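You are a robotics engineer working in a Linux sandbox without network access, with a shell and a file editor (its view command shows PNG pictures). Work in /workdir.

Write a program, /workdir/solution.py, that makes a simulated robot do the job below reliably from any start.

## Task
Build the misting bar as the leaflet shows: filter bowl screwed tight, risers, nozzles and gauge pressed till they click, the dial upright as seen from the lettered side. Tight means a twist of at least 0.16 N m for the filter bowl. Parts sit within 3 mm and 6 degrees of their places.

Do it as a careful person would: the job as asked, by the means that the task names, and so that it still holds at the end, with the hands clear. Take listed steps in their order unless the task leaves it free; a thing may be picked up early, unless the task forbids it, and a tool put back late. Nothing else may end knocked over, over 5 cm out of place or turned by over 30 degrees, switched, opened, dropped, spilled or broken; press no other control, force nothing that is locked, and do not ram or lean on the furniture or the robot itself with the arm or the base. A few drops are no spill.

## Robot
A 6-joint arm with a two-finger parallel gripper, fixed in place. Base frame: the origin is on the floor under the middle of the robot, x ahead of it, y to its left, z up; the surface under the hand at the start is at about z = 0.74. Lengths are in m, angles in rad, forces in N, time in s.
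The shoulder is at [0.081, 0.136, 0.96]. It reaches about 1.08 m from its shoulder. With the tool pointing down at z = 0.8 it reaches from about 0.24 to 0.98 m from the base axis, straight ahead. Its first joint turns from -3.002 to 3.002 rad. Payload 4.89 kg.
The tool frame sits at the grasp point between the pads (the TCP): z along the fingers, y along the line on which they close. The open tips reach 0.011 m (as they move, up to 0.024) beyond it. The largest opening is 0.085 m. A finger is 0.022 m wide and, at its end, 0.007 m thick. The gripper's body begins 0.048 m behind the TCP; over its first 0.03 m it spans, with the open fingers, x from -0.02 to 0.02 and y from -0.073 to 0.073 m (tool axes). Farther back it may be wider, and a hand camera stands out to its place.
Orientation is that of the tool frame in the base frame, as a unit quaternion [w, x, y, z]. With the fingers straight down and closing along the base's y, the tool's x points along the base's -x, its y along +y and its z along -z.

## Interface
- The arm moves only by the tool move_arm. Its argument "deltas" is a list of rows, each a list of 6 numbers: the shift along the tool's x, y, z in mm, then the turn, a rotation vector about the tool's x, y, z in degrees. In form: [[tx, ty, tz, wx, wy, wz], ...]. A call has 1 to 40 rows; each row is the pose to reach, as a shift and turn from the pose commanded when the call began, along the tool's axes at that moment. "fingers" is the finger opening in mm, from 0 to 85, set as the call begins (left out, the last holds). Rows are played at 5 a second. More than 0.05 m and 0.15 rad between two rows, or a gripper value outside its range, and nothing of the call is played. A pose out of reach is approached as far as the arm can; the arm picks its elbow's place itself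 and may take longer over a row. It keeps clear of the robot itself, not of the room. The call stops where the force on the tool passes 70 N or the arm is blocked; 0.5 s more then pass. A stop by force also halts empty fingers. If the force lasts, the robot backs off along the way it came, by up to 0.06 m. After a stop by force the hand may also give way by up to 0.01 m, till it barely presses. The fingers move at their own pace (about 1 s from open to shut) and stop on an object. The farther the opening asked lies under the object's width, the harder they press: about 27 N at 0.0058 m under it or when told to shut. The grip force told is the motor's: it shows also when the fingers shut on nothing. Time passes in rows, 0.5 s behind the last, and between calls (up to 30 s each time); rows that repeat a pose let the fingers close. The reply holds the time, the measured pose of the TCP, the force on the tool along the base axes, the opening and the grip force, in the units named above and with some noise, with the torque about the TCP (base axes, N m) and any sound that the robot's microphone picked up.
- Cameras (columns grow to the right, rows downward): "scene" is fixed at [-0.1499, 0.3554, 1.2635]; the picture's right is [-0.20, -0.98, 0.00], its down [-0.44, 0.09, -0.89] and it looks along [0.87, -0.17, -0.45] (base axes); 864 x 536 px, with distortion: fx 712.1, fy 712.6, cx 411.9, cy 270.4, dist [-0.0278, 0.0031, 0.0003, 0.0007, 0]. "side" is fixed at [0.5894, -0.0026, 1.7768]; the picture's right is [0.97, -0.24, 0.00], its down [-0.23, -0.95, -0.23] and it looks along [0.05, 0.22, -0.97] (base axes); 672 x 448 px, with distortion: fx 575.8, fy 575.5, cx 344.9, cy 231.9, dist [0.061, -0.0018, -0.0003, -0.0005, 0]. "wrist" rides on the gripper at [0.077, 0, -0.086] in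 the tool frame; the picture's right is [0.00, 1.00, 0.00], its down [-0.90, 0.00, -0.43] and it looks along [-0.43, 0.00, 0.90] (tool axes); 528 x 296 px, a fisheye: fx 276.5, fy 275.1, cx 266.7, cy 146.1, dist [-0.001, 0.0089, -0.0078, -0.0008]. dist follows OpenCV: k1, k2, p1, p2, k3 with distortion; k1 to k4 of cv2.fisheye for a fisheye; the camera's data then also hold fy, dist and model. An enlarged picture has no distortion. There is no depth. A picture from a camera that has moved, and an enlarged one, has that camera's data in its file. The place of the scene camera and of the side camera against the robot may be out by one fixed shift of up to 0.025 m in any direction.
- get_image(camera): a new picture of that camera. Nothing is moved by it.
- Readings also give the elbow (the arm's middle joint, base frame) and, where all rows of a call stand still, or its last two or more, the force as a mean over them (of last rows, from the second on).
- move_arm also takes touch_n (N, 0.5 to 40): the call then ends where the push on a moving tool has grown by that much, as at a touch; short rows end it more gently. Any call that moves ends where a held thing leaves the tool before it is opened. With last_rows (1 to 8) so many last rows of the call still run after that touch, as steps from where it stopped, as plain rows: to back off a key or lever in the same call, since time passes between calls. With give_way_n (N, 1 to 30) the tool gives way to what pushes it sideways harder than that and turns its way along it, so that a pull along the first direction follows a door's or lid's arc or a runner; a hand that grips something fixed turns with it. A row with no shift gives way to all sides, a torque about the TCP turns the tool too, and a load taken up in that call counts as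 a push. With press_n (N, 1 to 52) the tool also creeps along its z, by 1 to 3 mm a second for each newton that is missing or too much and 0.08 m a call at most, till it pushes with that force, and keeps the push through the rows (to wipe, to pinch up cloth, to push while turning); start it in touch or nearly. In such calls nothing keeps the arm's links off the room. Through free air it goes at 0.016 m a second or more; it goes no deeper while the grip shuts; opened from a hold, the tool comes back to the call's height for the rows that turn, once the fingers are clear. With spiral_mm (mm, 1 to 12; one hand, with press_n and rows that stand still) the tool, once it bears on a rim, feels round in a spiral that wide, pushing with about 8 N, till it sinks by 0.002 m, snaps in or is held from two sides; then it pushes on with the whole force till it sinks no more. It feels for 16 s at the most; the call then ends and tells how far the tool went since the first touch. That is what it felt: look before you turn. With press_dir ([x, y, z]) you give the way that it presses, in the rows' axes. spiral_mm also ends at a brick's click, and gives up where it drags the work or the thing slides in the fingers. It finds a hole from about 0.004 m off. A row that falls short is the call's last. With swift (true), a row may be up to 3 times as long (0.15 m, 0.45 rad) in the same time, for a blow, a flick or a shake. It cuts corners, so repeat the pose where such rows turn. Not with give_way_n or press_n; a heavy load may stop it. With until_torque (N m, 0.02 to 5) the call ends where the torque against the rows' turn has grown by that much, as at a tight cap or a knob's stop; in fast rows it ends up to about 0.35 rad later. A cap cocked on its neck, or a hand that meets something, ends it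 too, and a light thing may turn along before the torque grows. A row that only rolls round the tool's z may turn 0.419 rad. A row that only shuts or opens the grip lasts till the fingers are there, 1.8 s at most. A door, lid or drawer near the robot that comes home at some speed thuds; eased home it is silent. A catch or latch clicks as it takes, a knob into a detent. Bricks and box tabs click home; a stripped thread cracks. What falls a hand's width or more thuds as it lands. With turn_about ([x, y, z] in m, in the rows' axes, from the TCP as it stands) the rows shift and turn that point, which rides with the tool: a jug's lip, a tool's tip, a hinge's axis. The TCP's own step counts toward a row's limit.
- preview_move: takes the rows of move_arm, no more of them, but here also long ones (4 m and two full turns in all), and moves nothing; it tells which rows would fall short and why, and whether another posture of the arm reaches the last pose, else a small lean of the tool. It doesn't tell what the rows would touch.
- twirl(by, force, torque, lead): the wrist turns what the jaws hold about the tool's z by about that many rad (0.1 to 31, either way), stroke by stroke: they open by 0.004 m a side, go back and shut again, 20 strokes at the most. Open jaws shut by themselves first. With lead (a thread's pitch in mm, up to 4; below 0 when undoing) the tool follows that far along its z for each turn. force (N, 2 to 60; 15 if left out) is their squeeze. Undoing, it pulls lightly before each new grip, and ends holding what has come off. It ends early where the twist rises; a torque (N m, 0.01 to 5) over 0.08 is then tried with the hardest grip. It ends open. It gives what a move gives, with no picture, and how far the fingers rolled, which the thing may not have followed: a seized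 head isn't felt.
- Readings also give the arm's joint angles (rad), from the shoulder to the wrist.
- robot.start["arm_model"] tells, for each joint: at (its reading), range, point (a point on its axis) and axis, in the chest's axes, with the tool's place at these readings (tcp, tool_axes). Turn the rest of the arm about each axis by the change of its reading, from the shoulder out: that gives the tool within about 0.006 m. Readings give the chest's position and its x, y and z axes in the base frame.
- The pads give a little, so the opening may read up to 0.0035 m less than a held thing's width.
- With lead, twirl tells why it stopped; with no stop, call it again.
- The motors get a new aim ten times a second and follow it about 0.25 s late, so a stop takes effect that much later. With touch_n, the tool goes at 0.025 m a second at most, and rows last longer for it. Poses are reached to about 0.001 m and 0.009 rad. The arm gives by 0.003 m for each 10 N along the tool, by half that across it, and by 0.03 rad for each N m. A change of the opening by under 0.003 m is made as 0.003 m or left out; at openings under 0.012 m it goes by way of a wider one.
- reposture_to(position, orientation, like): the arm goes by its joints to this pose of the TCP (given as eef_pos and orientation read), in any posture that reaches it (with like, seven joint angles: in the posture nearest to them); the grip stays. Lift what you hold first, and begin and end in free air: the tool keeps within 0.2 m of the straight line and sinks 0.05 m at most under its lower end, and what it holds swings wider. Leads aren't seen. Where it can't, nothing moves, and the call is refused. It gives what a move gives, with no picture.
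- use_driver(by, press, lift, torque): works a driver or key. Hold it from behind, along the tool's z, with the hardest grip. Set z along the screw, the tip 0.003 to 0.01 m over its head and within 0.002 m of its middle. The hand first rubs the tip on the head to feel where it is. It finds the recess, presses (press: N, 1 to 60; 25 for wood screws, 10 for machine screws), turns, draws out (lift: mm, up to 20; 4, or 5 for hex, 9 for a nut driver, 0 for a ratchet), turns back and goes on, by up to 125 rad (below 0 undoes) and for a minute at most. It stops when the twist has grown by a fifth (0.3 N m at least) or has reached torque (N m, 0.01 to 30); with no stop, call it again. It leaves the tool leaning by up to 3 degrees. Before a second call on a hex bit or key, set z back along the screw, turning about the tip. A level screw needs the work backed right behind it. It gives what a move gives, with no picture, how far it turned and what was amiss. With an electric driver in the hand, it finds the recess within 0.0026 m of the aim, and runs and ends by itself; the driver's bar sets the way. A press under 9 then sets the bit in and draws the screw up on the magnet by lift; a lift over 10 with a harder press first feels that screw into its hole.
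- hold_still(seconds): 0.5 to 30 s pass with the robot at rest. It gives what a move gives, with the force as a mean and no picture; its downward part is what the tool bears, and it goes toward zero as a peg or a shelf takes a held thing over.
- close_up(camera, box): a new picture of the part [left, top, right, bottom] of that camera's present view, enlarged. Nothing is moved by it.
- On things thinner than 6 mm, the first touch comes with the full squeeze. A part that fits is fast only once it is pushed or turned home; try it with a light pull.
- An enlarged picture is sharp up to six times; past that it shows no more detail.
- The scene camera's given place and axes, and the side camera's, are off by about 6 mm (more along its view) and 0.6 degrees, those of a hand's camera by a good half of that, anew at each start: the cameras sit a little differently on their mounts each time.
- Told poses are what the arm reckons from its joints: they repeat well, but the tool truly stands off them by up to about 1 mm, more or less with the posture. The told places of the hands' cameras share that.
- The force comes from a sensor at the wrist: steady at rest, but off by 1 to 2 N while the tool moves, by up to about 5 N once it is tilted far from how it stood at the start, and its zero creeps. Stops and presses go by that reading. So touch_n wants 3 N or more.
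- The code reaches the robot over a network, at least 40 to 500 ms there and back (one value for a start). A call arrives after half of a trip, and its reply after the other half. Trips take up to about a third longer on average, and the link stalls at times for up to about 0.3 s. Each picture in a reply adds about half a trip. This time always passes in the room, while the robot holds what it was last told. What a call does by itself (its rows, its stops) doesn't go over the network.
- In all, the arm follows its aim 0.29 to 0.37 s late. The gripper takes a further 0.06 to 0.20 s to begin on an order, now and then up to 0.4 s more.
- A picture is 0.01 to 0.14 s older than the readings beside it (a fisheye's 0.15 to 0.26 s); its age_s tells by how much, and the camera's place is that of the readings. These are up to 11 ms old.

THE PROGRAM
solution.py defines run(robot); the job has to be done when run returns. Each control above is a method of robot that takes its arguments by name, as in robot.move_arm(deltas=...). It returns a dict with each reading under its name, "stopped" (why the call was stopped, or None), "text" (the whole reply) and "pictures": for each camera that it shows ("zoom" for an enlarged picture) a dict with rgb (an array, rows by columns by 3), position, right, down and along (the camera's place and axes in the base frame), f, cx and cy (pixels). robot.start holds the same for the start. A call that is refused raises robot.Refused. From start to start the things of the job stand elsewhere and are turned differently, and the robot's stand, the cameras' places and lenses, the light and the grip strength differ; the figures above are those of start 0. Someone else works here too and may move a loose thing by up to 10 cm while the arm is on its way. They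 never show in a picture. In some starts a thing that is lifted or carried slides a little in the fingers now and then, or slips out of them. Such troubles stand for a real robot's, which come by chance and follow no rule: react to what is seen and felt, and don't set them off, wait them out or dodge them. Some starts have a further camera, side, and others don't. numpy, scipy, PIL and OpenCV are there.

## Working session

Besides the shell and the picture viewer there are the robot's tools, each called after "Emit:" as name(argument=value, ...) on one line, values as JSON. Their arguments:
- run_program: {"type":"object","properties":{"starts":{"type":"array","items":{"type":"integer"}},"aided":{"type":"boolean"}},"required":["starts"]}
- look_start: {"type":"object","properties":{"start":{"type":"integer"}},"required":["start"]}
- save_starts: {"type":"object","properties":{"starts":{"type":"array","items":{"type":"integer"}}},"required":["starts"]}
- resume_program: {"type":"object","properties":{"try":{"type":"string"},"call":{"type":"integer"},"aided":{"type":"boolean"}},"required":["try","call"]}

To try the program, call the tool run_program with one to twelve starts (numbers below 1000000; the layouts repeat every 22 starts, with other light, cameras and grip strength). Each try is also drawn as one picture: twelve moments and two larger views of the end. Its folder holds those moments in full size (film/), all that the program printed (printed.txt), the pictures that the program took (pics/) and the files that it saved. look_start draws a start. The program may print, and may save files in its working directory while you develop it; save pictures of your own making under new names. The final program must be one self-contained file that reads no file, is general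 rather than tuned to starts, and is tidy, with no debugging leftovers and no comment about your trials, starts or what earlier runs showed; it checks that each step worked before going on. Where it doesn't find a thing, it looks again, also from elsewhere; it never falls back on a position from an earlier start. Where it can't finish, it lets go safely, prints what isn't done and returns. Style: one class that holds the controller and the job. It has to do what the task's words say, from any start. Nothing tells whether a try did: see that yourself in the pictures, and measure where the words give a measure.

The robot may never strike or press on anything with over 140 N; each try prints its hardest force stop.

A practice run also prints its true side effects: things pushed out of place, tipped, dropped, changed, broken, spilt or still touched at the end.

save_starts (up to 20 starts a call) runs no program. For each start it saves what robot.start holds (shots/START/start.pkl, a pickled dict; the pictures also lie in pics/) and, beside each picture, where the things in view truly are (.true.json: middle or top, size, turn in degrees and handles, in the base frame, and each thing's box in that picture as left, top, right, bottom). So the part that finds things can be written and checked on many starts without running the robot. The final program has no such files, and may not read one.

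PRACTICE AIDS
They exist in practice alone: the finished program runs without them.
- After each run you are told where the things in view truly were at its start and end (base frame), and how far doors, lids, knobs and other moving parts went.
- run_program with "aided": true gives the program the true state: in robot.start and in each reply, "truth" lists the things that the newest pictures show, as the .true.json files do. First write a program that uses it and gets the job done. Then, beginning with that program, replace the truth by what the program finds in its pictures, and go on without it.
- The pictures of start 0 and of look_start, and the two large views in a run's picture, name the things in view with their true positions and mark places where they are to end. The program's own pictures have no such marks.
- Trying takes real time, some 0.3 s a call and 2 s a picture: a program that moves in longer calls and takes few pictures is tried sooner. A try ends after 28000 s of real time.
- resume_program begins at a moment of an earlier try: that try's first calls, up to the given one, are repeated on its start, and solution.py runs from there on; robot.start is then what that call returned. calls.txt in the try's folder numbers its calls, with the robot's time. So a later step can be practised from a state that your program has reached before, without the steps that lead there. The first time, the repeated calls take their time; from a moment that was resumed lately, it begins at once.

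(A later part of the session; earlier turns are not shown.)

Emit:
run_program(starts=[4046,4047,4048,4049,4050,4051,4052,4053,4054,4055])

```text
start 4046: the program ran to its end; ended at 914 s after 444 calls; force stops 0; side effects: none; picture: runs/069_start4046/film.png
truly, at the start (base frame, m): nozzle strainer middle [0.734, 0.722, 0.752], turned 121.0 degrees; nozzle strainer middle [0.54, 0.53, 0.752], turned -58.0 degrees; nozzle strainer middle [0.35, 0.547, 0.752], turned 127.0 degrees; nozzle strainer middle [0.396, 0.545, 0.752], turned -128.0 degrees; filter cartridge middle [0.756, 0.777, 0.763], turned 65.0 degrees; blue riser middle [0.308, 0.6, 0.799], turned 0.0 degrees; blue mist nozzle middle [0.184, 0.737, 0.751], turned 80.0 degrees; red riser middle [0.204, 0.6, 0.784], turned 0.0 degrees; red mist nozzle middle [0.258, 0.742, 0.751], turned -79.0 degrees; green riser middle [0.256, 0.6, 0.807], turned 0.0 degrees; green mist nozzle middle [0.139, 0.91, 0.751], turned 137.0 degrees; yellow riser middle [0.36, 0.6, 0.792], turned 0.0 degrees; yellow mist nozzle middle [0.156, 0.634, 0.751], turned 81.0 degrees; pressure gauge middle [0.491, 0.525, 0.761], turned 81.0 degrees; filter bowl middle [0.622, 0.536, 0.762], turned -42.0 degrees; pumice jug middle [0.059, 0.606, 0.803], turned -90.0 degrees
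truly, at the end (base frame, m): nozzle strainer middle [0.495, 0.73, 0.859], turned 135.0 degrees; nozzle strainer middle [0.385, 0.73, 0.844], turned -44.0 degrees; nozzle strainer middle [0.33, 0.73, 0.874], turned 142.0 degrees; nozzle strainer middle [0.439, 0.73, 0.889], turned -127.0 degrees; filter cartridge middle [0.617, 0.729, 0.809], turned 63.0 degrees; blue riser middle [0.33, 0.73, 0.828], turned 0.0 degrees; blue mist nozzle middle [0.33, 0.73, 0.881], turned -79.0 degrees; red riser middle [0.385, 0.73, 0.813], turned -15.0 degrees; red mist nozzle middle [0.385, 0.73, 0.851], turned -109.0 degrees; green riser middle [0.44, 0.73, 0.835], turned 0.0 degrees; green mist nozzle middle [0.44, 0.73, 0.896], turned -133.0 degrees; yellow riser middle [0.495, 0.73, 0.82], turned -1.0 degrees; yellow mist nozzle middle [0.495, 0.73, 0.866], turned -36.0 degrees; pressure gauge middle [0.553, 0.73, 0.799], turned 0.0 degrees; filter bowl middle [0.617, 0.729, 0.809], turned 171.0 degrees; misting manifold middle [0.482, 0.73, 0.77], turned 0.0 degrees
cartridge: the fingers did not close on it
cartridge: it is not where it was
The misting bar is built.

start 4047: the program ran to its end; ended at 802 s after 345 calls; force stops 0; side effects: none; picture: runs/069_start4047/film.png
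truly, at the start (base frame, m): nozzle strainer middle [0.165, -0.479, 0.752], turned 162.0 degrees; nozzle strainer middle [0.528, -0.218, 0.752], turned -48.0 degrees; nozzle strainer middle [0.245, -0.476, 0.752], turned -75.0 degrees; nozzle strainer middle [0.218, -0.829, 0.752], turned 96.0 degrees; filter cartridge middle [0.3, -0.372, 0.763], turned -15.0 degrees; blue riser middle [0.419, -0.359, 0.799], turned -135.0 degrees; blue mist nozzle middle [0.538, -0.352, 0.751], turned -67.0 degrees; red riser middle [0.492, -0.286, 0.784], turned -135.0 degrees; red mist nozzle middle [0.359, -0.484, 0.751], turned 119.0 degrees; green riser middle [0.455, -0.322, 0.807], turned -135.0 degrees; green mist nozzle middle [0.493, -0.632, 0.751], turned 1.0 degrees; yellow riser middle [0.382, -0.396, 0.792], turned -135.0 degrees; yellow mist nozzle middle [0.572, -0.39, 0.751], turned -48.0 degrees; pressure gauge middle [0.573, -0.535, 0.761], turned -1.0 degrees; filter bowl middle [0.18, -0.75, 0.762], turned 110.0 degrees; misting manifold middle [0.388, -0.574, 0.77], turned -135.0 degrees
truly, at the end (base frame, m): nozzle strainer middle [0.457, -0.504, 0.844], turned -167.0 degrees; nozzle strainer middle [0.379, -0.582, 0.859], turned -77.0 degrees; nozzle strainer middle [0.495, -0.466, 0.874], turned -45.0 degrees; nozzle strainer middle [0.418, -0.543, 0.889], turned 111.0 degrees; filter cartridge middle [0.293, -0.668, 0.809], turned -15.0 degrees; blue riser middle [0.496, -0.466, 0.828], turned -136.0 degrees; blue mist nozzle middle [0.496, -0.466, 0.881], turned 113.0 degrees; red riser middle [0.457, -0.505, 0.813], turned -151.0 degrees; red mist nozzle middle [0.457, -0.505, 0.851], turned 157.0 degrees; green riser middle [0.418, -0.544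, 0.835], turned -151.0 degrees; green mist nozzle middle [0.418, -0.544, 0.896], turned 76.0 degrees; yellow riser middle [0.379, -0.582, 0.82], turned -132.0 degrees; yellow mist nozzle middle [0.379, -0.582, 0.866], turned 117.0 degrees; pressure gauge middle [0.338, -0.623, 0.799], turned -135.0 degrees; filter bowl middle [0.293, -0.668, 0.809], turned 146.0 degrees; misting manifold middle [0.388, -0.574, 0.77], turned -135.0 degrees
The misting bar is built.

start 4048: the program ran to its end; ended at 899 s after 397 calls; force stops 0; side effects: none; picture: runs/069_start4048/film.png
truly, at the start (base frame, m): nozzle strainer middle [0.87, 0.111, 0.752], turned 108.0 degrees; nozzle strainer middle [0.683, 0.106, 0.752], turned 121.0 degrees; nozzle strainer middle [0.955, 0.25, 0.752], turned 73.0 degrees; nozzle strainer middle [0.803, 0.36, 0.752], turned -39.0 degrees; filter cartridge middle [0.628, 0.128, 0.763], turned 88.0 degrees; blue riser middle [0.536, 0.313, 0.799], turned -45.0 degrees; blue mist nozzle middle [0.398, 0.353, 0.751], turned 58.0 degrees; red riser middle [0.462, 0.386, 0.784], turned -45.0 degrees; red mist nozzle middle [0.667, 0.254, 0.751], turned 3.0 degrees; green riser middle [0.499, 0.35, 0.807], turned -45.0 degrees; green mist nozzle middle [0.591, 0.447, 0.751], turned 101.0 degrees; yellow riser middle [0.573, 0.276, 0.792], turned -45.0 degrees; yellow mist nozzle middle [0.519, 0.384, 0.751], turned -65.0 degrees; pressure gauge middle [0.733, 0.166, 0.761], turned -177.0 degrees; filter bowl middle [0.835, 0.032, 0.762], turned -43.0 degrees
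truly, at the end (base frame, m): nozzle strainer middle [0.76, 0.274, 0.859], turned 124.0 degrees; nozzle strainer middle [0.643, 0.39, 0.874], turned 151.0 degrees; nozzle strainer middle [0.682, 0.351, 0.844], turned 88.0 degrees; nozzle strainer middle [0.72, 0.312, 0.889], turned -39.0 degrees; filter cartridge middle [0.846, 0.187, 0.809], turned 88.0 degrees; blue riser middle [0.643, 0.39, 0.828], turned -45.0 degrees; blue mist nozzle middle [0.642, 0.39, 0.881], turned -166.0 degrees; red riser middle [0.681, 0.351, 0.813], turned -60.0 degrees; red mist nozzle middle [0.681, 0.351, 0.851], turned -91.0 degrees; green riser middle [0.72, 0.312, 0.835], turned -60.0 degrees; green mist nozzle middle [0.72, 0.312, 0.896], turned 177.0 degrees; yellow riser middle [0.759, 0.273, 0.82], turned -44.0 degrees; yellow mist nozzle middle [0.759, 0.273, 0.866], turned -142.0 degrees; pressure gauge middle [0.8, 0.232, 0.799], turned -45.0 degrees; filter bowl middle [0.846, 0.187, 0.809], turned -139.0 degrees; misting manifold middle [0.75, 0.282, 0.77], turned -45.0 degrees
The misting bar is built.

start 4049: the program ran to its end; ended at 963 s after 453 calls; force stops 0; side effects: none; picture: runs/069_start4049/film.png
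truly, at the start (base frame, m): nozzle strainer middle [0.325, 0.75, 0.752], turned 90.0 degrees; nozzle strainer middle [0.394, 0.751, 0.752], turned 36.0 degrees; nozzle strainer middle [0.444, 0.676, 0.759], turned -45.0 degrees; nozzle strainer middle [0.611, 0.616, 0.752], turned -27.0 degrees; filter cartridge middle [0.661, 0.757, 0.763], turned -107.0 degrees; blue riser middle [0.258, 0.7, 0.799], turned 0.0 degrees; blue mist nozzle middle [0.032, 0.853, 0.751], turned -95.0 degrees; red riser middle [0.154, 0.7, 0.784], turned 0.0 degrees; red mist nozzle middle [0.196, 0.882, 0.751], turned 3.0 degrees; green riser middle [0.206, 0.7, 0.807], turned 0.0 degrees; green mist nozzle middle [0.101, 0.819, 0.751], turned -38.0 degrees; yellow riser middle [0.31, 0.7, 0.792], turned 0.0 degrees; yellow mist nozzle middle [0.173, 0.831, 0.751], turned 88.0 degrees; pressure gauge middle [0.353, 0.638, 0.761], turned 167.0 degrees; filter bowl middle [0.683, 0.833, 0.762], turned 13.0 degrees; pumice jug middle [0.009, 0.706, 0.803], turned -90.0 degrees
truly, at the end (base frame, m): nozzle strainer middle [0.389, 0.829, 0.889], turned -165.0 degrees; nozzle strainer middle [0.279, 0.83, 0.874], turned 51.0 degrees; nozzle strainer middle [0.334, 0.83, 0.844], turned -29.0 degrees; nozzle strainer middle [0.444, 0.83, 0.859], turned -27.0 degrees; filter cartridge middle [0.567, 0.829, 0.809], turned -92.0 degrees; blue riser middle [0.279, 0.83, 0.828], turned 1.0 degrees; blue mist nozzle middle [0.279, 0.83, 0.881], turned -49.0 degrees; red riser middle [0.334, 0.83, 0.813], turned -15.0 degrees; red mist nozzle middle [0.334, 0.83, 0.851], turned -87.0 degrees; green riser middle [0.389, 0.83, 0.835], turned -90.0 degrees; green mist nozzle middle [0.389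, 0.83, 0.896], turned -113.0 degrees; yellow riser middle [0.444, 0.83, 0.82], turned 1.0 degrees; yellow mist nozzle middle [0.444, 0.83, 0.866], turned -110.0 degrees; pressure gauge middle [0.502, 0.83, 0.799], turned 0.0 degrees; filter bowl middle [0.566, 0.83, 0.809], turned -127.0 degrees; misting manifold middle [0.432, 0.83, 0.77], turned 0.0 degrees
The misting bar is built.

start 4050: the program ran to its end; ended at 809 s after 387 calls; force stops 0; side effects: none; picture: runs/069_start4050/film.png
truly, at the start (base frame, m): nozzle strainer middle [0.659, 0.007, 0.752], turned 25.0 degrees; nozzle strainer middle [0.58, -0.281, 0.752], turned -64.0 degrees; nozzle strainer middle [0.778, -0.471, 0.752], turned -125.0 degrees; nozzle strainer middle [0.753, -0.567, 0.752], turned -37.0 degrees; filter cartridge middle [0.498, -0.413, 0.763], turned 165.0 degrees; blue riser middle [0.55, -0.058, 0.799], turned -90.0 degrees; blue mist nozzle middle [0.447, -0.046, 0.751], turned -77.0 degrees; red riser middle [0.55, 0.046, 0.784], turned -90.0 degrees; red mist nozzle middle [0.707, -0.008, 0.751], turned 100.0 degrees; green riser middle [0.55, -0.006, 0.807], turned -90.0 degrees; green mist nozzle middle [0.736, 0.064, 0.751], turned -160.0 degrees; yellow riser middle [0.55, -0.11, 0.792], turned -90.0 degrees; yellow mist nozzle middle [0.601, -0.039, 0.751], turned 82.0 degrees; pressure gauge middle [0.47, -0.114, 0.761], turned 152.0 degrees; filter bowl middle [0.564, -0.529, 0.762], turned 75.0 degrees; pumice jug middle [0.556, 0.191, 0.803], turned -180.0 degrees
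truly, at the end (base frame, m): nozzle strainer middle [0.68, -0.189, 0.889], turned 10.0 degrees; nozzle strainer middle [0.681, -0.134, 0.844], turned -49.0 degrees; nozzle strainer middle [0.681, -0.079, 0.874], turned -111.0 degrees; nozzle strainer middle [0.68, -0.245, 0.859], turned -24.0 degrees; filter cartridge middle [0.681, -0.366, 0.809], turned 180.0 degrees; blue riser middle [0.68, -0.079, 0.828], turned -90.0 degrees; blue mist nozzle middle [0.68, -0.079, 0.882], turned 122.0 degrees; red riser middle [0.68, -0.134, 0.813], turned -105.0 degrees; red mist nozzle middle [0.68, -0.134, 0.851], turned -145.0 degrees; green riser middle [0.68, -0.189, 0.835], turned -105.0 degrees; green mist nozzle middle [0.68, -0.189, 0.896], turned 124.0 degrees; yellow riser middle [0.68, -0.244, 0.82], turned -90.0 degrees; yellow mist nozzle middle [0.68, -0.244, 0.866], turned 167.0 degrees; pressure gauge middle [0.68, -0.302, 0.799], turned -90.0 degrees; filter bowl middle [0.68, -0.366, 0.809], turned -124.0 degrees; misting manifold middle [0.68, -0.232, 0.77], turned -90.0 degrees
bowl: it is not where it was
The misting bar is built.

start 4051: the program ran to its end; ended at 909 s after 399 calls; force stops 0; side effects: none; picture: runs/069_start4051/film.png
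truly, at the start (base frame, m): nozzle strainer middle [0.347, -0.737, 0.752], turned -16.0 degrees; nozzle strainer middle [0.223, -0.758, 0.752], turned 78.0 degrees; nozzle strainer middle [0.365, -0.42, 0.752], turned -66.0 degrees; nozzle strainer middle [0.261, -0.794, 0.752], turned 18.0 degrees; filter cartridge middle [0.266, -0.337, 0.763], turned -102.0 degrees; blue riser middle [0.419, -0.288, 0.799], turned -135.0 degrees; blue mist nozzle middle [0.645, -0.373, 0.751], turned -121.0 degrees; red riser middle [0.492, -0.215, 0.784], turned -135.0 degrees; red mist nozzle middle [0.345, -0.27, 0.751], turned 91.0 degrees; green riser middle [0.455, -0.252, 0.807], turned -135.0 degrees; green mist nozzle middle [0.514, -0.304, 0.751], turned 63.0 degrees; yellow riser middle [0.382, -0.325, 0.792], turned -135.0 degrees; yellow mist nozzle middle [0.479, -0.595, 0.751], turned -20.0 degrees; pressure gauge middle [0.63, -0.278, 0.761], turned -90.0 degrees; filter bowl middle [0.125, -0.591, 0.762], turned 137.0 degrees; misting manifold middle [0.388, -0.503, 0.77], turned -135.0 degrees
truly, at the end (base frame, m): nozzle strainer middle [0.379, -0.512, 0.859], turned -1.0 degrees; nozzle strainer middle [0.496, -0.396, 0.874], turned 108.0 degrees; nozzle strainer middle [0.457, -0.434, 0.844], turned -51.0 degrees; nozzle strainer middle [0.418, -0.473, 0.889], turned 34.0 degrees; filter cartridge middle [0.293, -0.599, 0.809], turned -103.0 degrees; blue riser middle [0.496, -0.395, 0.828], turned -135.0 degrees; blue mist nozzle middle [0.496, -0.395, 0.881], turned -1.0 degrees; red riser middle [0.457, -0.434, 0.813], turned -150.0 degrees; red mist nozzle middle [0.457, -0.434, 0.851], turned -14.0 degrees; green riser middle [0.418, -0.473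, 0.835], turned -149.0 degrees; green mist nozzle middle [0.418, -0.473, 0.896], turned -86.0 degrees; yellow riser middle [0.379, -0.512, 0.82], turned -150.0 degrees; yellow mist nozzle middle [0.379, -0.512, 0.866], turned 166.0 degrees; pressure gauge middle [0.338, -0.553, 0.799], turned -134.0 degrees; filter bowl middle [0.293, -0.598, 0.809], turned 124.0 degrees; misting manifold middle [0.388, -0.503, 0.77], turned -135.0 degrees
red nozzle: the fingers did not close on it
red nozzle: it is not where it was
The misting bar is built.

start 4052: the program ran to its end; ended at 854 s after 397 calls; force stops 0; side effects: none; picture: runs/069_start4052/film.png
truly, at the start (base frame, m): nozzle strainer middle [0.35, 0.511, 0.752], turned 172.0 degrees; nozzle strainer middle [0.668, 0.778, 0.752], turned 33.0 degrees; nozzle strainer middle [0.423, 0.513, 0.752], turned -143.0 degrees; nozzle strainer middle [0.653, 0.537, 0.752], turned -73.0 degrees; filter cartridge middle [0.666, 0.684, 0.763], turned -119.0 degrees; blue riser middle [0.258, 0.6, 0.799], turned 0.0 degrees; blue mist nozzle middle [0.202, 0.527, 0.751], turned -5.0 degrees; red riser middle [0.154, 0.6, 0.784], turned 0.0 degrees; red mist nozzle middle [0.182, 0.699, 0.751], turned -80.0 degrees; green riser middle [0.206, 0.6, 0.807], turned 0.0 degrees; green mist nozzle middle [0.446, 0.653, 0.751], turned -34.0 degrees; yellow riser middle [0.31, 0.6, 0.792], turned 0.0 degrees; yellow mist nozzle middle [0.146, 0.771, 0.751], turned 109.0 degrees; pressure gauge middle [0.124, 0.698, 0.761], turned 134.0 degrees; filter bowl middle [0.615, 0.857, 0.762], turned 9.0 degrees
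truly, at the end (base frame, m): nozzle strainer middle [0.444, 0.73, 0.859], turned 173.0 degrees; nozzle strainer middle [0.28, 0.73, 0.874], turned 63.0 degrees; nozzle strainer middle [0.334, 0.73, 0.844], turned -127.0 degrees; nozzle strainer middle [0.389, 0.73, 0.889], turned -63.0 degrees; filter cartridge middle [0.566, 0.731, 0.809], turned -119.0 degrees; blue riser middle [0.279, 0.73, 0.828], turned 1.0 degrees; blue mist nozzle middle [0.279, 0.73, 0.881], turned -100.0 degrees; red riser middle [0.334, 0.73, 0.813], turned -15.0 degrees; red mist nozzle middle [0.334, 0.73, 0.851], turned -111.0 degrees; green riser middle [0.389, 0.73, 0.835], turned 1.0 degrees; green mist nozzle middle [0.389, 0.73, 0.896], turned -93.0 degrees; yellow riser middle [0.444, 0.73, 0.82], turned 0.0 degrees; yellow mist nozzle middle [0.444, 0.73, 0.866], turned -118.0 degrees; pressure gauge middle [0.502, 0.73, 0.799], turned 0.0 degrees; filter bowl middle [0.566, 0.73, 0.809], turned -144.0 degrees; misting manifold middle [0.431, 0.73, 0.77], turned 0.0 degrees
strainer: it slipped out of the fingers
The misting bar is built.

start 4053: the program ran to its end; ended at 791 s after 388 calls; force stops 0; side effects: none; picture: runs/069_start4053/film.png
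truly, at the start (base frame, m): nozzle strainer middle [0.798, 0.641, 0.752], turned -104.0 degrees; nozzle strainer middle [0.684, 0.574, 0.752], turned -176.0 degrees; nozzle strainer middle [0.677, 0.63, 0.752], turned 35.0 degrees; nozzle strainer middle [0.56, 0.652, 0.752], turned -135.0 degrees; filter cartridge middle [0.493, 0.528, 0.763], turned 114.0 degrees; blue riser middle [0.308, 0.6, 0.799], turned 0.0 degrees; blue mist nozzle middle [0.434, 0.538, 0.751], turned 57.0 degrees; red riser middle [0.204, 0.6, 0.784], turned 0.0 degrees; red mist nozzle middle [0.186, 0.694, 0.751], turned 113.0 degrees; green riser middle [0.256, 0.6, 0.807], turned 0.0 degrees; green mist nozzle middle [0.163, 0.532, 0.751], turned 117.0 degrees; yellow riser middle [0.36, 0.6, 0.792], turned 0.0 degrees; yellow mist nozzle middle [0.337, 0.505, 0.751], turned -23.0 degrees; pressure gauge middle [0.501, 0.832, 0.761], turned -25.0 degrees; filter bowl middle [0.757, 0.733, 0.762], turned 11.0 degrees
truly, at the end (base frame, m): nozzle strainer middle [0.439, 0.73, 0.889], turned -88.0 degrees; nozzle strainer middle [0.494, 0.729, 0.859], turned -161.0 degrees; nozzle strainer middle [0.329, 0.73, 0.874], turned 65.0 degrees; nozzle strainer middle [0.384, 0.73, 0.844], turned -119.0 degrees; filter cartridge middle [0.615, 0.73, 0.809], turned 129.0 degrees; blue riser middle [0.329, 0.73, 0.828], turned 0.0 degrees; blue mist nozzle middle [0.329, 0.73, 0.881], turned -94.0 degrees; red riser middle [0.384, 0.73, 0.813], turned -2.0 degrees; red mist nozzle middle [0.384, 0.73, 0.851], turned -83.0 degrees; green riser middle [0.439, 0.73, 0.835], turned 0.0 degrees; green mist nozzle middle [0.439, 0.73, 0.896], turned -139.0 degrees; yellow riser middle [0.494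, 0.73, 0.82], turned 0.0 degrees; yellow mist nozzle middle [0.494, 0.73, 0.866], turned -105.0 degrees; pressure gauge middle [0.552, 0.73, 0.799], turned 0.0 degrees; filter bowl middle [0.616, 0.73, 0.809], turned -142.0 degrees; misting manifold middle [0.481, 0.73, 0.77], turned 0.0 degrees
The misting bar is built.

start 4054: the program ran to its end; ended at 726 s after 341 calls; force stops 0; side effects: none; picture: runs/069_start4054/film.png
truly, at the start (base frame, m): nozzle strainer middle [0.452, 0.826, 0.752], turned 41.0 degrees; nozzle strainer middle [0.652, 0.626, 0.752], turned 141.0 degrees; nozzle strainer middle [0.439, 0.545, 0.752], turned 69.0 degrees; nozzle strainer middle [0.583, 0.505, 0.752], turned 61.0 degrees; filter cartridge middle [0.669, 0.739, 0.763], turned 159.0 degrees; blue riser middle [0.258, 0.6, 0.799], turned 0.0 degrees; blue mist nozzle middle [0.287, 0.817, 0.751], turned -28.0 degrees; red riser middle [0.154, 0.6, 0.784], turned 0.0 degrees; red mist nozzle middle [0.119, 0.659, 0.751], turned -11.0 degrees; green riser middle [0.206, 0.6, 0.807], turned 0.0 degrees; green mist nozzle middle [0.378, 0.515, 0.751], turned -109.0 degrees; yellow riser middle [0.31, 0.6, 0.792], turned 0.0 degrees; yellow mist nozzle middle [0.151, 0.525, 0.751], turned 98.0 degrees; pressure gauge middle [0.183, 0.784, 0.761], turned 45.0 degrees; filter bowl middle [0.695, 0.551, 0.762], turned 147.0 degrees; pumice jug middle [0.009, 0.606, 0.803], turned -90.0 degrees
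truly, at the end (base frame, m): nozzle strainer middle [0.279, 0.731, 0.874], turned 56.0 degrees; nozzle strainer middle [0.389, 0.73, 0.889], turned 156.0 degrees; nozzle strainer middle [0.334, 0.731, 0.844], turned 84.0 degrees; nozzle strainer middle [0.444, 0.731, 0.859], turned 76.0 degrees; filter cartridge middle [0.566, 0.73, 0.809], turned 160.0 degrees; blue riser middle [0.279, 0.73, 0.828], turned 1.0 degrees; blue mist nozzle middle [0.279, 0.73, 0.881], turned -73.0 degrees; red riser middle [0.334, 0.73, 0.813], turned -16.0 degrees; red mist nozzle middle [0.334, 0.73, 0.851], turned -101.0 degrees; green riser middle [0.389, 0.73, 0.835], turned 1.0 degrees; green mist nozzle middle [0.389, 0.73, 0.896], turned -123.0 degrees; yellow riser middle [0.444, 0.73, 0.82], turned 0.0 degrees; yellow mist nozzle middle [0.444, 0.73, 0.866], turned -115.0 degrees; pressure gauge middle [0.502, 0.73, 0.799], turned 0.0 degrees; filter bowl middle [0.566, 0.73, 0.809], turned -86.0 degrees; misting manifold middle [0.432, 0.73, 0.77], turned 0.0 degrees
The misting bar is built.

start 4055: the program ran to its end; ended at 800 s after 393 calls; force stops 0; side effects: none; picture: runs/069_start4055/film.png
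truly, at the start (base frame, m): nozzle strainer middle [0.054, 0.712, 0.752], turned -97.0 degrees; nozzle strainer middle [0.093, 0.749, 0.752], turned 116.0 degrees; nozzle strainer middle [0.498, 0.695, 0.752], turned 59.0 degrees; nozzle strainer middle [0.379, 0.701, 0.752], turned -76.0 degrees; filter cartridge middle [0.604, 0.643, 0.763], turned 140.0 degrees; blue riser middle [0.158, 0.65, 0.799], turned 0.0 degrees; blue mist nozzle middle [0.043, 0.811, 0.751], turned -130.0 degrees; red riser middle [0.054, 0.65, 0.784], turned 0.0 degrees; red mist nozzle middle [0.268, 0.886, 0.751], turned 27.0 degrees; green riser middle [0.106, 0.65, 0.807], turned 0.0 degrees; green mist nozzle middle [-0.015, 0.935, 0.751], turned 95.0 degrees; yellow riser middle [0.21, 0.65, 0.792], turned 0.0 degrees; yellow mist nozzle middle [0.288, 0.558, 0.751], turned -130.0 degrees; pressure gauge middle [0.134, 0.565, 0.761], turned 51.0 degrees; filter bowl middle [0.376, 0.572, 0.762], turned -117.0 degrees
truly, at the end (base frame, m): nozzle strainer middle [0.288, 0.78, 0.889], turned -112.0 degrees; nozzle strainer middle [0.179, 0.78, 0.874], turned 116.0 degrees; nozzle strainer middle [0.234, 0.78, 0.844], turned 74.0 degrees; nozzle strainer middle [0.344, 0.779, 0.859], turned -62.0 degrees; filter cartridge middle [0.466, 0.78, 0.809], turned 159.0 degrees; blue riser middle [0.179, 0.78, 0.828], turned 0.0 degrees; blue mist nozzle middle [0.179, 0.78, 0.881], turned -43.0 degrees; red riser middle [0.234, 0.78, 0.813], turned -15.0 degrees; red mist nozzle middle [0.234, 0.78, 0.852], turned -55.0 degrees; green riser middle [0.289, 0.78, 0.835], turned -16.0 degrees; green mist nozzle middle [0.289, 0.78, 0.896], turned 176.0 degrees; yellow riser middle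 [0.344, 0.78, 0.82], turned 2.0 degrees; yellow mist nozzle middle [0.344, 0.78, 0.867], turned -85.0 degrees; pressure gauge middle [0.402, 0.78, 0.799], turned 0.0 degrees; filter bowl middle [0.466, 0.78, 0.809], turned -103.0 degrees; misting manifold middle [0.331, 0.78, 0.77], turned 0.0 degrees
The misting bar is built.
```

View /workdir/runs/069_start4046/film.png

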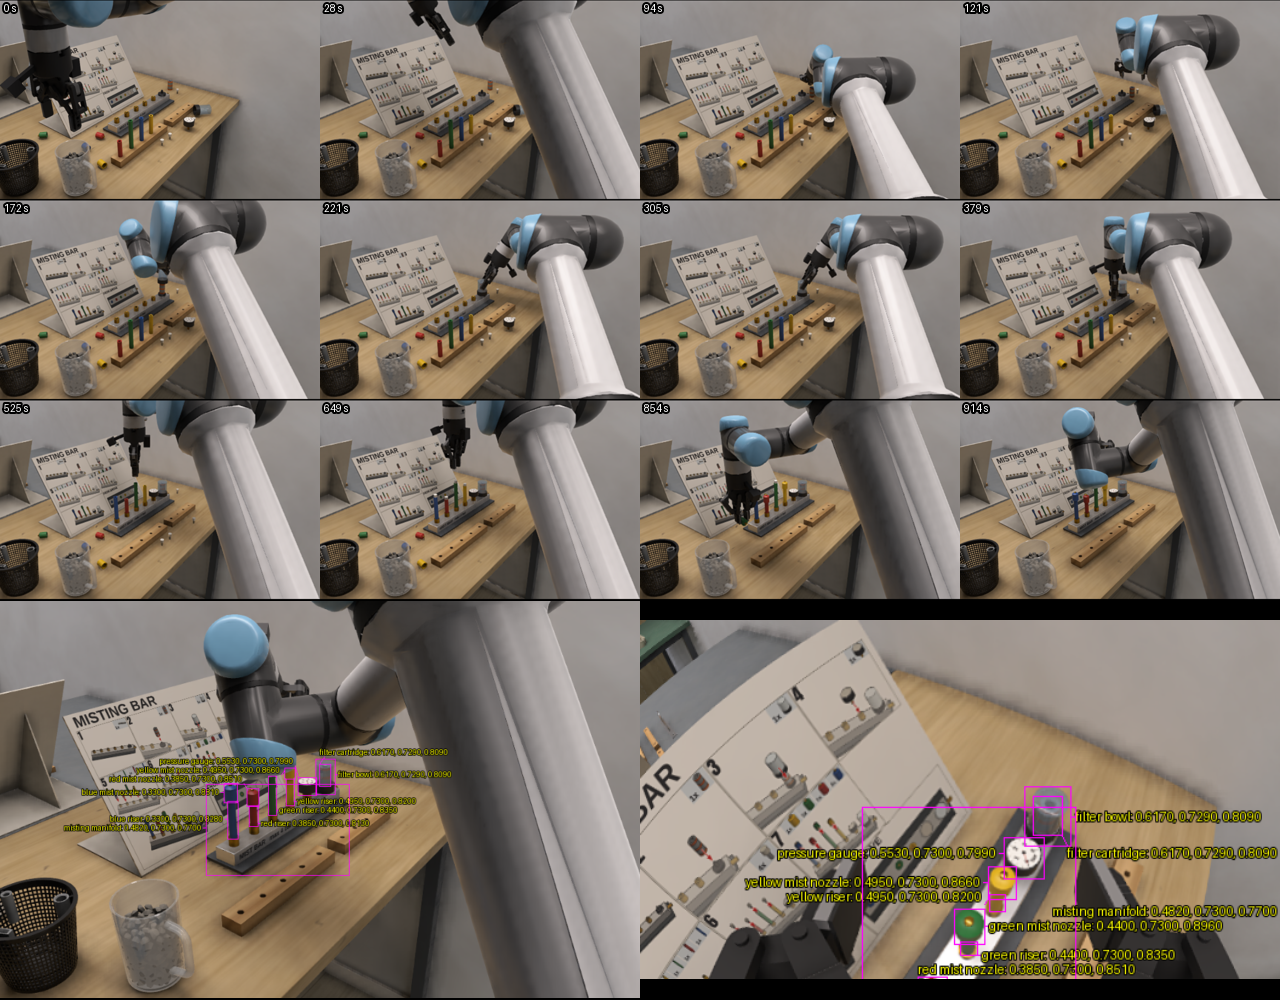

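```bash
cd /workdir && ls runs/069_start4046 && grep -n -i -E "twirl|until_torque" runs/069_start4046/calls.txt | cut -c1-300 | head -30; grep -n -i -E "tight|torque" solution.py | head -50
```

```text
calls.txt
film
film.png
pics
printed.txt
solution.py
107:THREAD_DEPTH, THREAD_ANGLE, TIGHT = 6 * MM, 6 * np.pi, 0.2
331:        self.load = np.r_[reply["force"], reply["torque"]] - self.tare
1631:    def tighten(self, bowl, goal):
1645:            if not self.swivel(bowl, stroke, step, until_torque=1.2 * TIGHT):
1647:                    if self.twist(bowl) < 1.6 * TIGHT:
1656:            if twist - self.twist(bowl) > TIGHT:
1665:        raise RuntimeError("it does not come tight")
1668:        """The torque on the hand about the part's upright axis."""
1693:            self.tighten(part, goal)
```

```bash
cd /workdir && sed -n 1625,1700p solution.py && md5sum solution.py runs/069_start4046/solution.py runs/068_start4034/solution.py && grep -n -E "open\(|np\.load|pickle|imread|truth" solution.py; for d in runs/068_* runs/069_*; do echo "$d: $(tr '\n' '|' < $d/printed.txt)"; done
```

```text
            gauge.foot, gauge.axis = goal.foot + MM * UP, UP
            self.swivel(gauge, self.grip_to_turn(gauge, error, gauge.shape.girth + 0.012))
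            if abs(error) < 0.1 and not self.faces_lens(self.grip.axis):
                return
        raise RuntimeError("its dial does not come upright")

    def tighten(self, bowl, goal):
        """Screws the bowl down, stroke by stroke, until it resists with more than the twist that is asked for.

        The twist is taken from how the load falls as the fingers open, since the sensor's zero moves with the wrist.
        """
        if self.held:
            self.release()
        opening = bowl.shape.girth + 0.02
        bowl.foot, bowl.axis = goal.foot + THREAD_DEPTH * UP, UP
        stroke = self.grip_to_turn(bowl, -2 * np.pi, opening)
        start, self.disturbed = self.aim, True
        for _ in range(60):
            self.zero_load()
            step = 0.14 if self.screwed - stroke < 0.9 * THREAD_ANGLE else 0.07
            if not self.swivel(bowl, stroke, step, until_torque=1.2 * TIGHT):
                for _ in range(4):
                    if self.twist(bowl) < 1.6 * TIGHT:
                        self.swivel(bowl, -0.035)
            self.wait(2)
            twist, self.held = self.twist(bowl), None
            self.wait(fingers=opening / MM)
            self.wait(2)
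            back = np.arctan2(np.cross(self.R[:, 1], start[1][:, 1])[2], start[1][:, 1] @ self.R[:, 1])
            back = (back + 0.3) % (2 * np.pi) - 0.3
            self.screwed += back
            if twist - self.twist(bowl) > TIGHT:
                return self.rise()
            if self.screwed > 2 * THREAD_ANGLE:
                break
            bowl.foot, bowl.axis = goal.foot + THREAD_DEPTH * UP, UP
            self.swivel(bowl, back)
            self.play(*self.line(*start, 0.01))
            self.close(bowl, opening)
        self.screwed = 0.0
        raise RuntimeError("it does not come tight")

    def twist(self, part):
        """The torque on the hand about the part's upright axis."""
        return self.load[5] + np.cross(self.p - part.foot, self.load[:3])[2]

    def captive(self):
        """Whether the held part, which has not clicked, resists a light pull or a push to either side."""
        self.unload()
        self.shift(0.004 * UP, 0.002)
        self.clicked = self.load[2] < -7
        pushes = []
        for way in () if self.clicked else (0.003, -0.006, 0.003):
            self.shift(way * self.R[:, 1], 0.002)
            self.wait(2)
            pushes.append(self.load[:3] @ self.R[:, 1])
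        self.shift(-0.003 * UP, 0.002)
        return self.clicked or pushes[1] - pushes[0] > 3

    @staticmethod
    def upright_on(part, goal):
        """Whether the part stands in its seat, home or not."""
        offset = part.foot - goal.foot
        return np.hypot(*offset[:2]) < 0.005 and part.axis[2] > np.cos(0.12) and abs(offset[2]) < 0.011

    def secure(self, part, goal):
        """Takes a part that is in its seat the rest of the way, lets go of it and checks that it is home."""
        if part.name == "bowl":
            self.tighten(part, goal)
            if self.screwed > 0.75 * THREAD_ANGLE:
                part.foot, part.axis, part.seated = goal.foot, UP, True
                return
        elif part.name == "gauge" and not self.clicked:
            self.set_dial(part, goal)
        for force in (22, 28):
            if self.held and part.shape.clicks and not self.clicked:
b5eeb509fb0beb5810844586e10e6733  solution.py
b5eeb509fb0beb5810844586e10e6733  runs/069_start4046/solution.py
b5eeb509fb0beb5810844586e10e6733  runs/068_start4034/solution.py
runs/068_start4034: The misting bar is built.|
runs/068_start4035: The misting bar is built.|
runs/068_start4036: strainer: it slipped out of the fingers|The misting bar is built.|
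runs/068_start4037: The misting bar is built.|
runs/068_start4038: The misting bar is built.|
runs/068_start4039: cartridge: it slipped out of the fingers|The misting bar is built.|
runs/068_start4040: The misting bar is built.|
runs/068_start4041: bowl: it is not where it was|The misting bar is built.|
runs/068_start4042: red nozzle: it slipped out of the fingers|red nozzle: it slipped out of the fingers|blue nozzle: it slipped out of the fingers|The misting bar is built.|
runs/068_start4043: The misting bar is built.|
runs/068_start4044: The misting bar is built.|
runs/068_start4045: strainer: it slipped out of the fingers|The misting bar is built.|
runs/069_start4046: cartridge: the fingers did not close on it|cartridge: it is not where it was|The misting bar is built.|
runs/069_start4047: The misting bar is built.|
runs/069_start4048: The misting bar is built.|
runs/069_start4049: The misting bar is built.|
runs/069_start4050: bowl: it is not where it was|The misting bar is built.|
runs/069_start4051: red nozzle: the fingers did not close on it|red nozzle: it is not where it was|The misting bar is built.|
runs/069_start4052: strainer: it slipped out of the fingers|The misting bar is built.|
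runs/069_start4053: The misting bar is built.|
runs/069_start4054: The misting bar is built.|
runs/069_start4055: The misting bar is built.|
```

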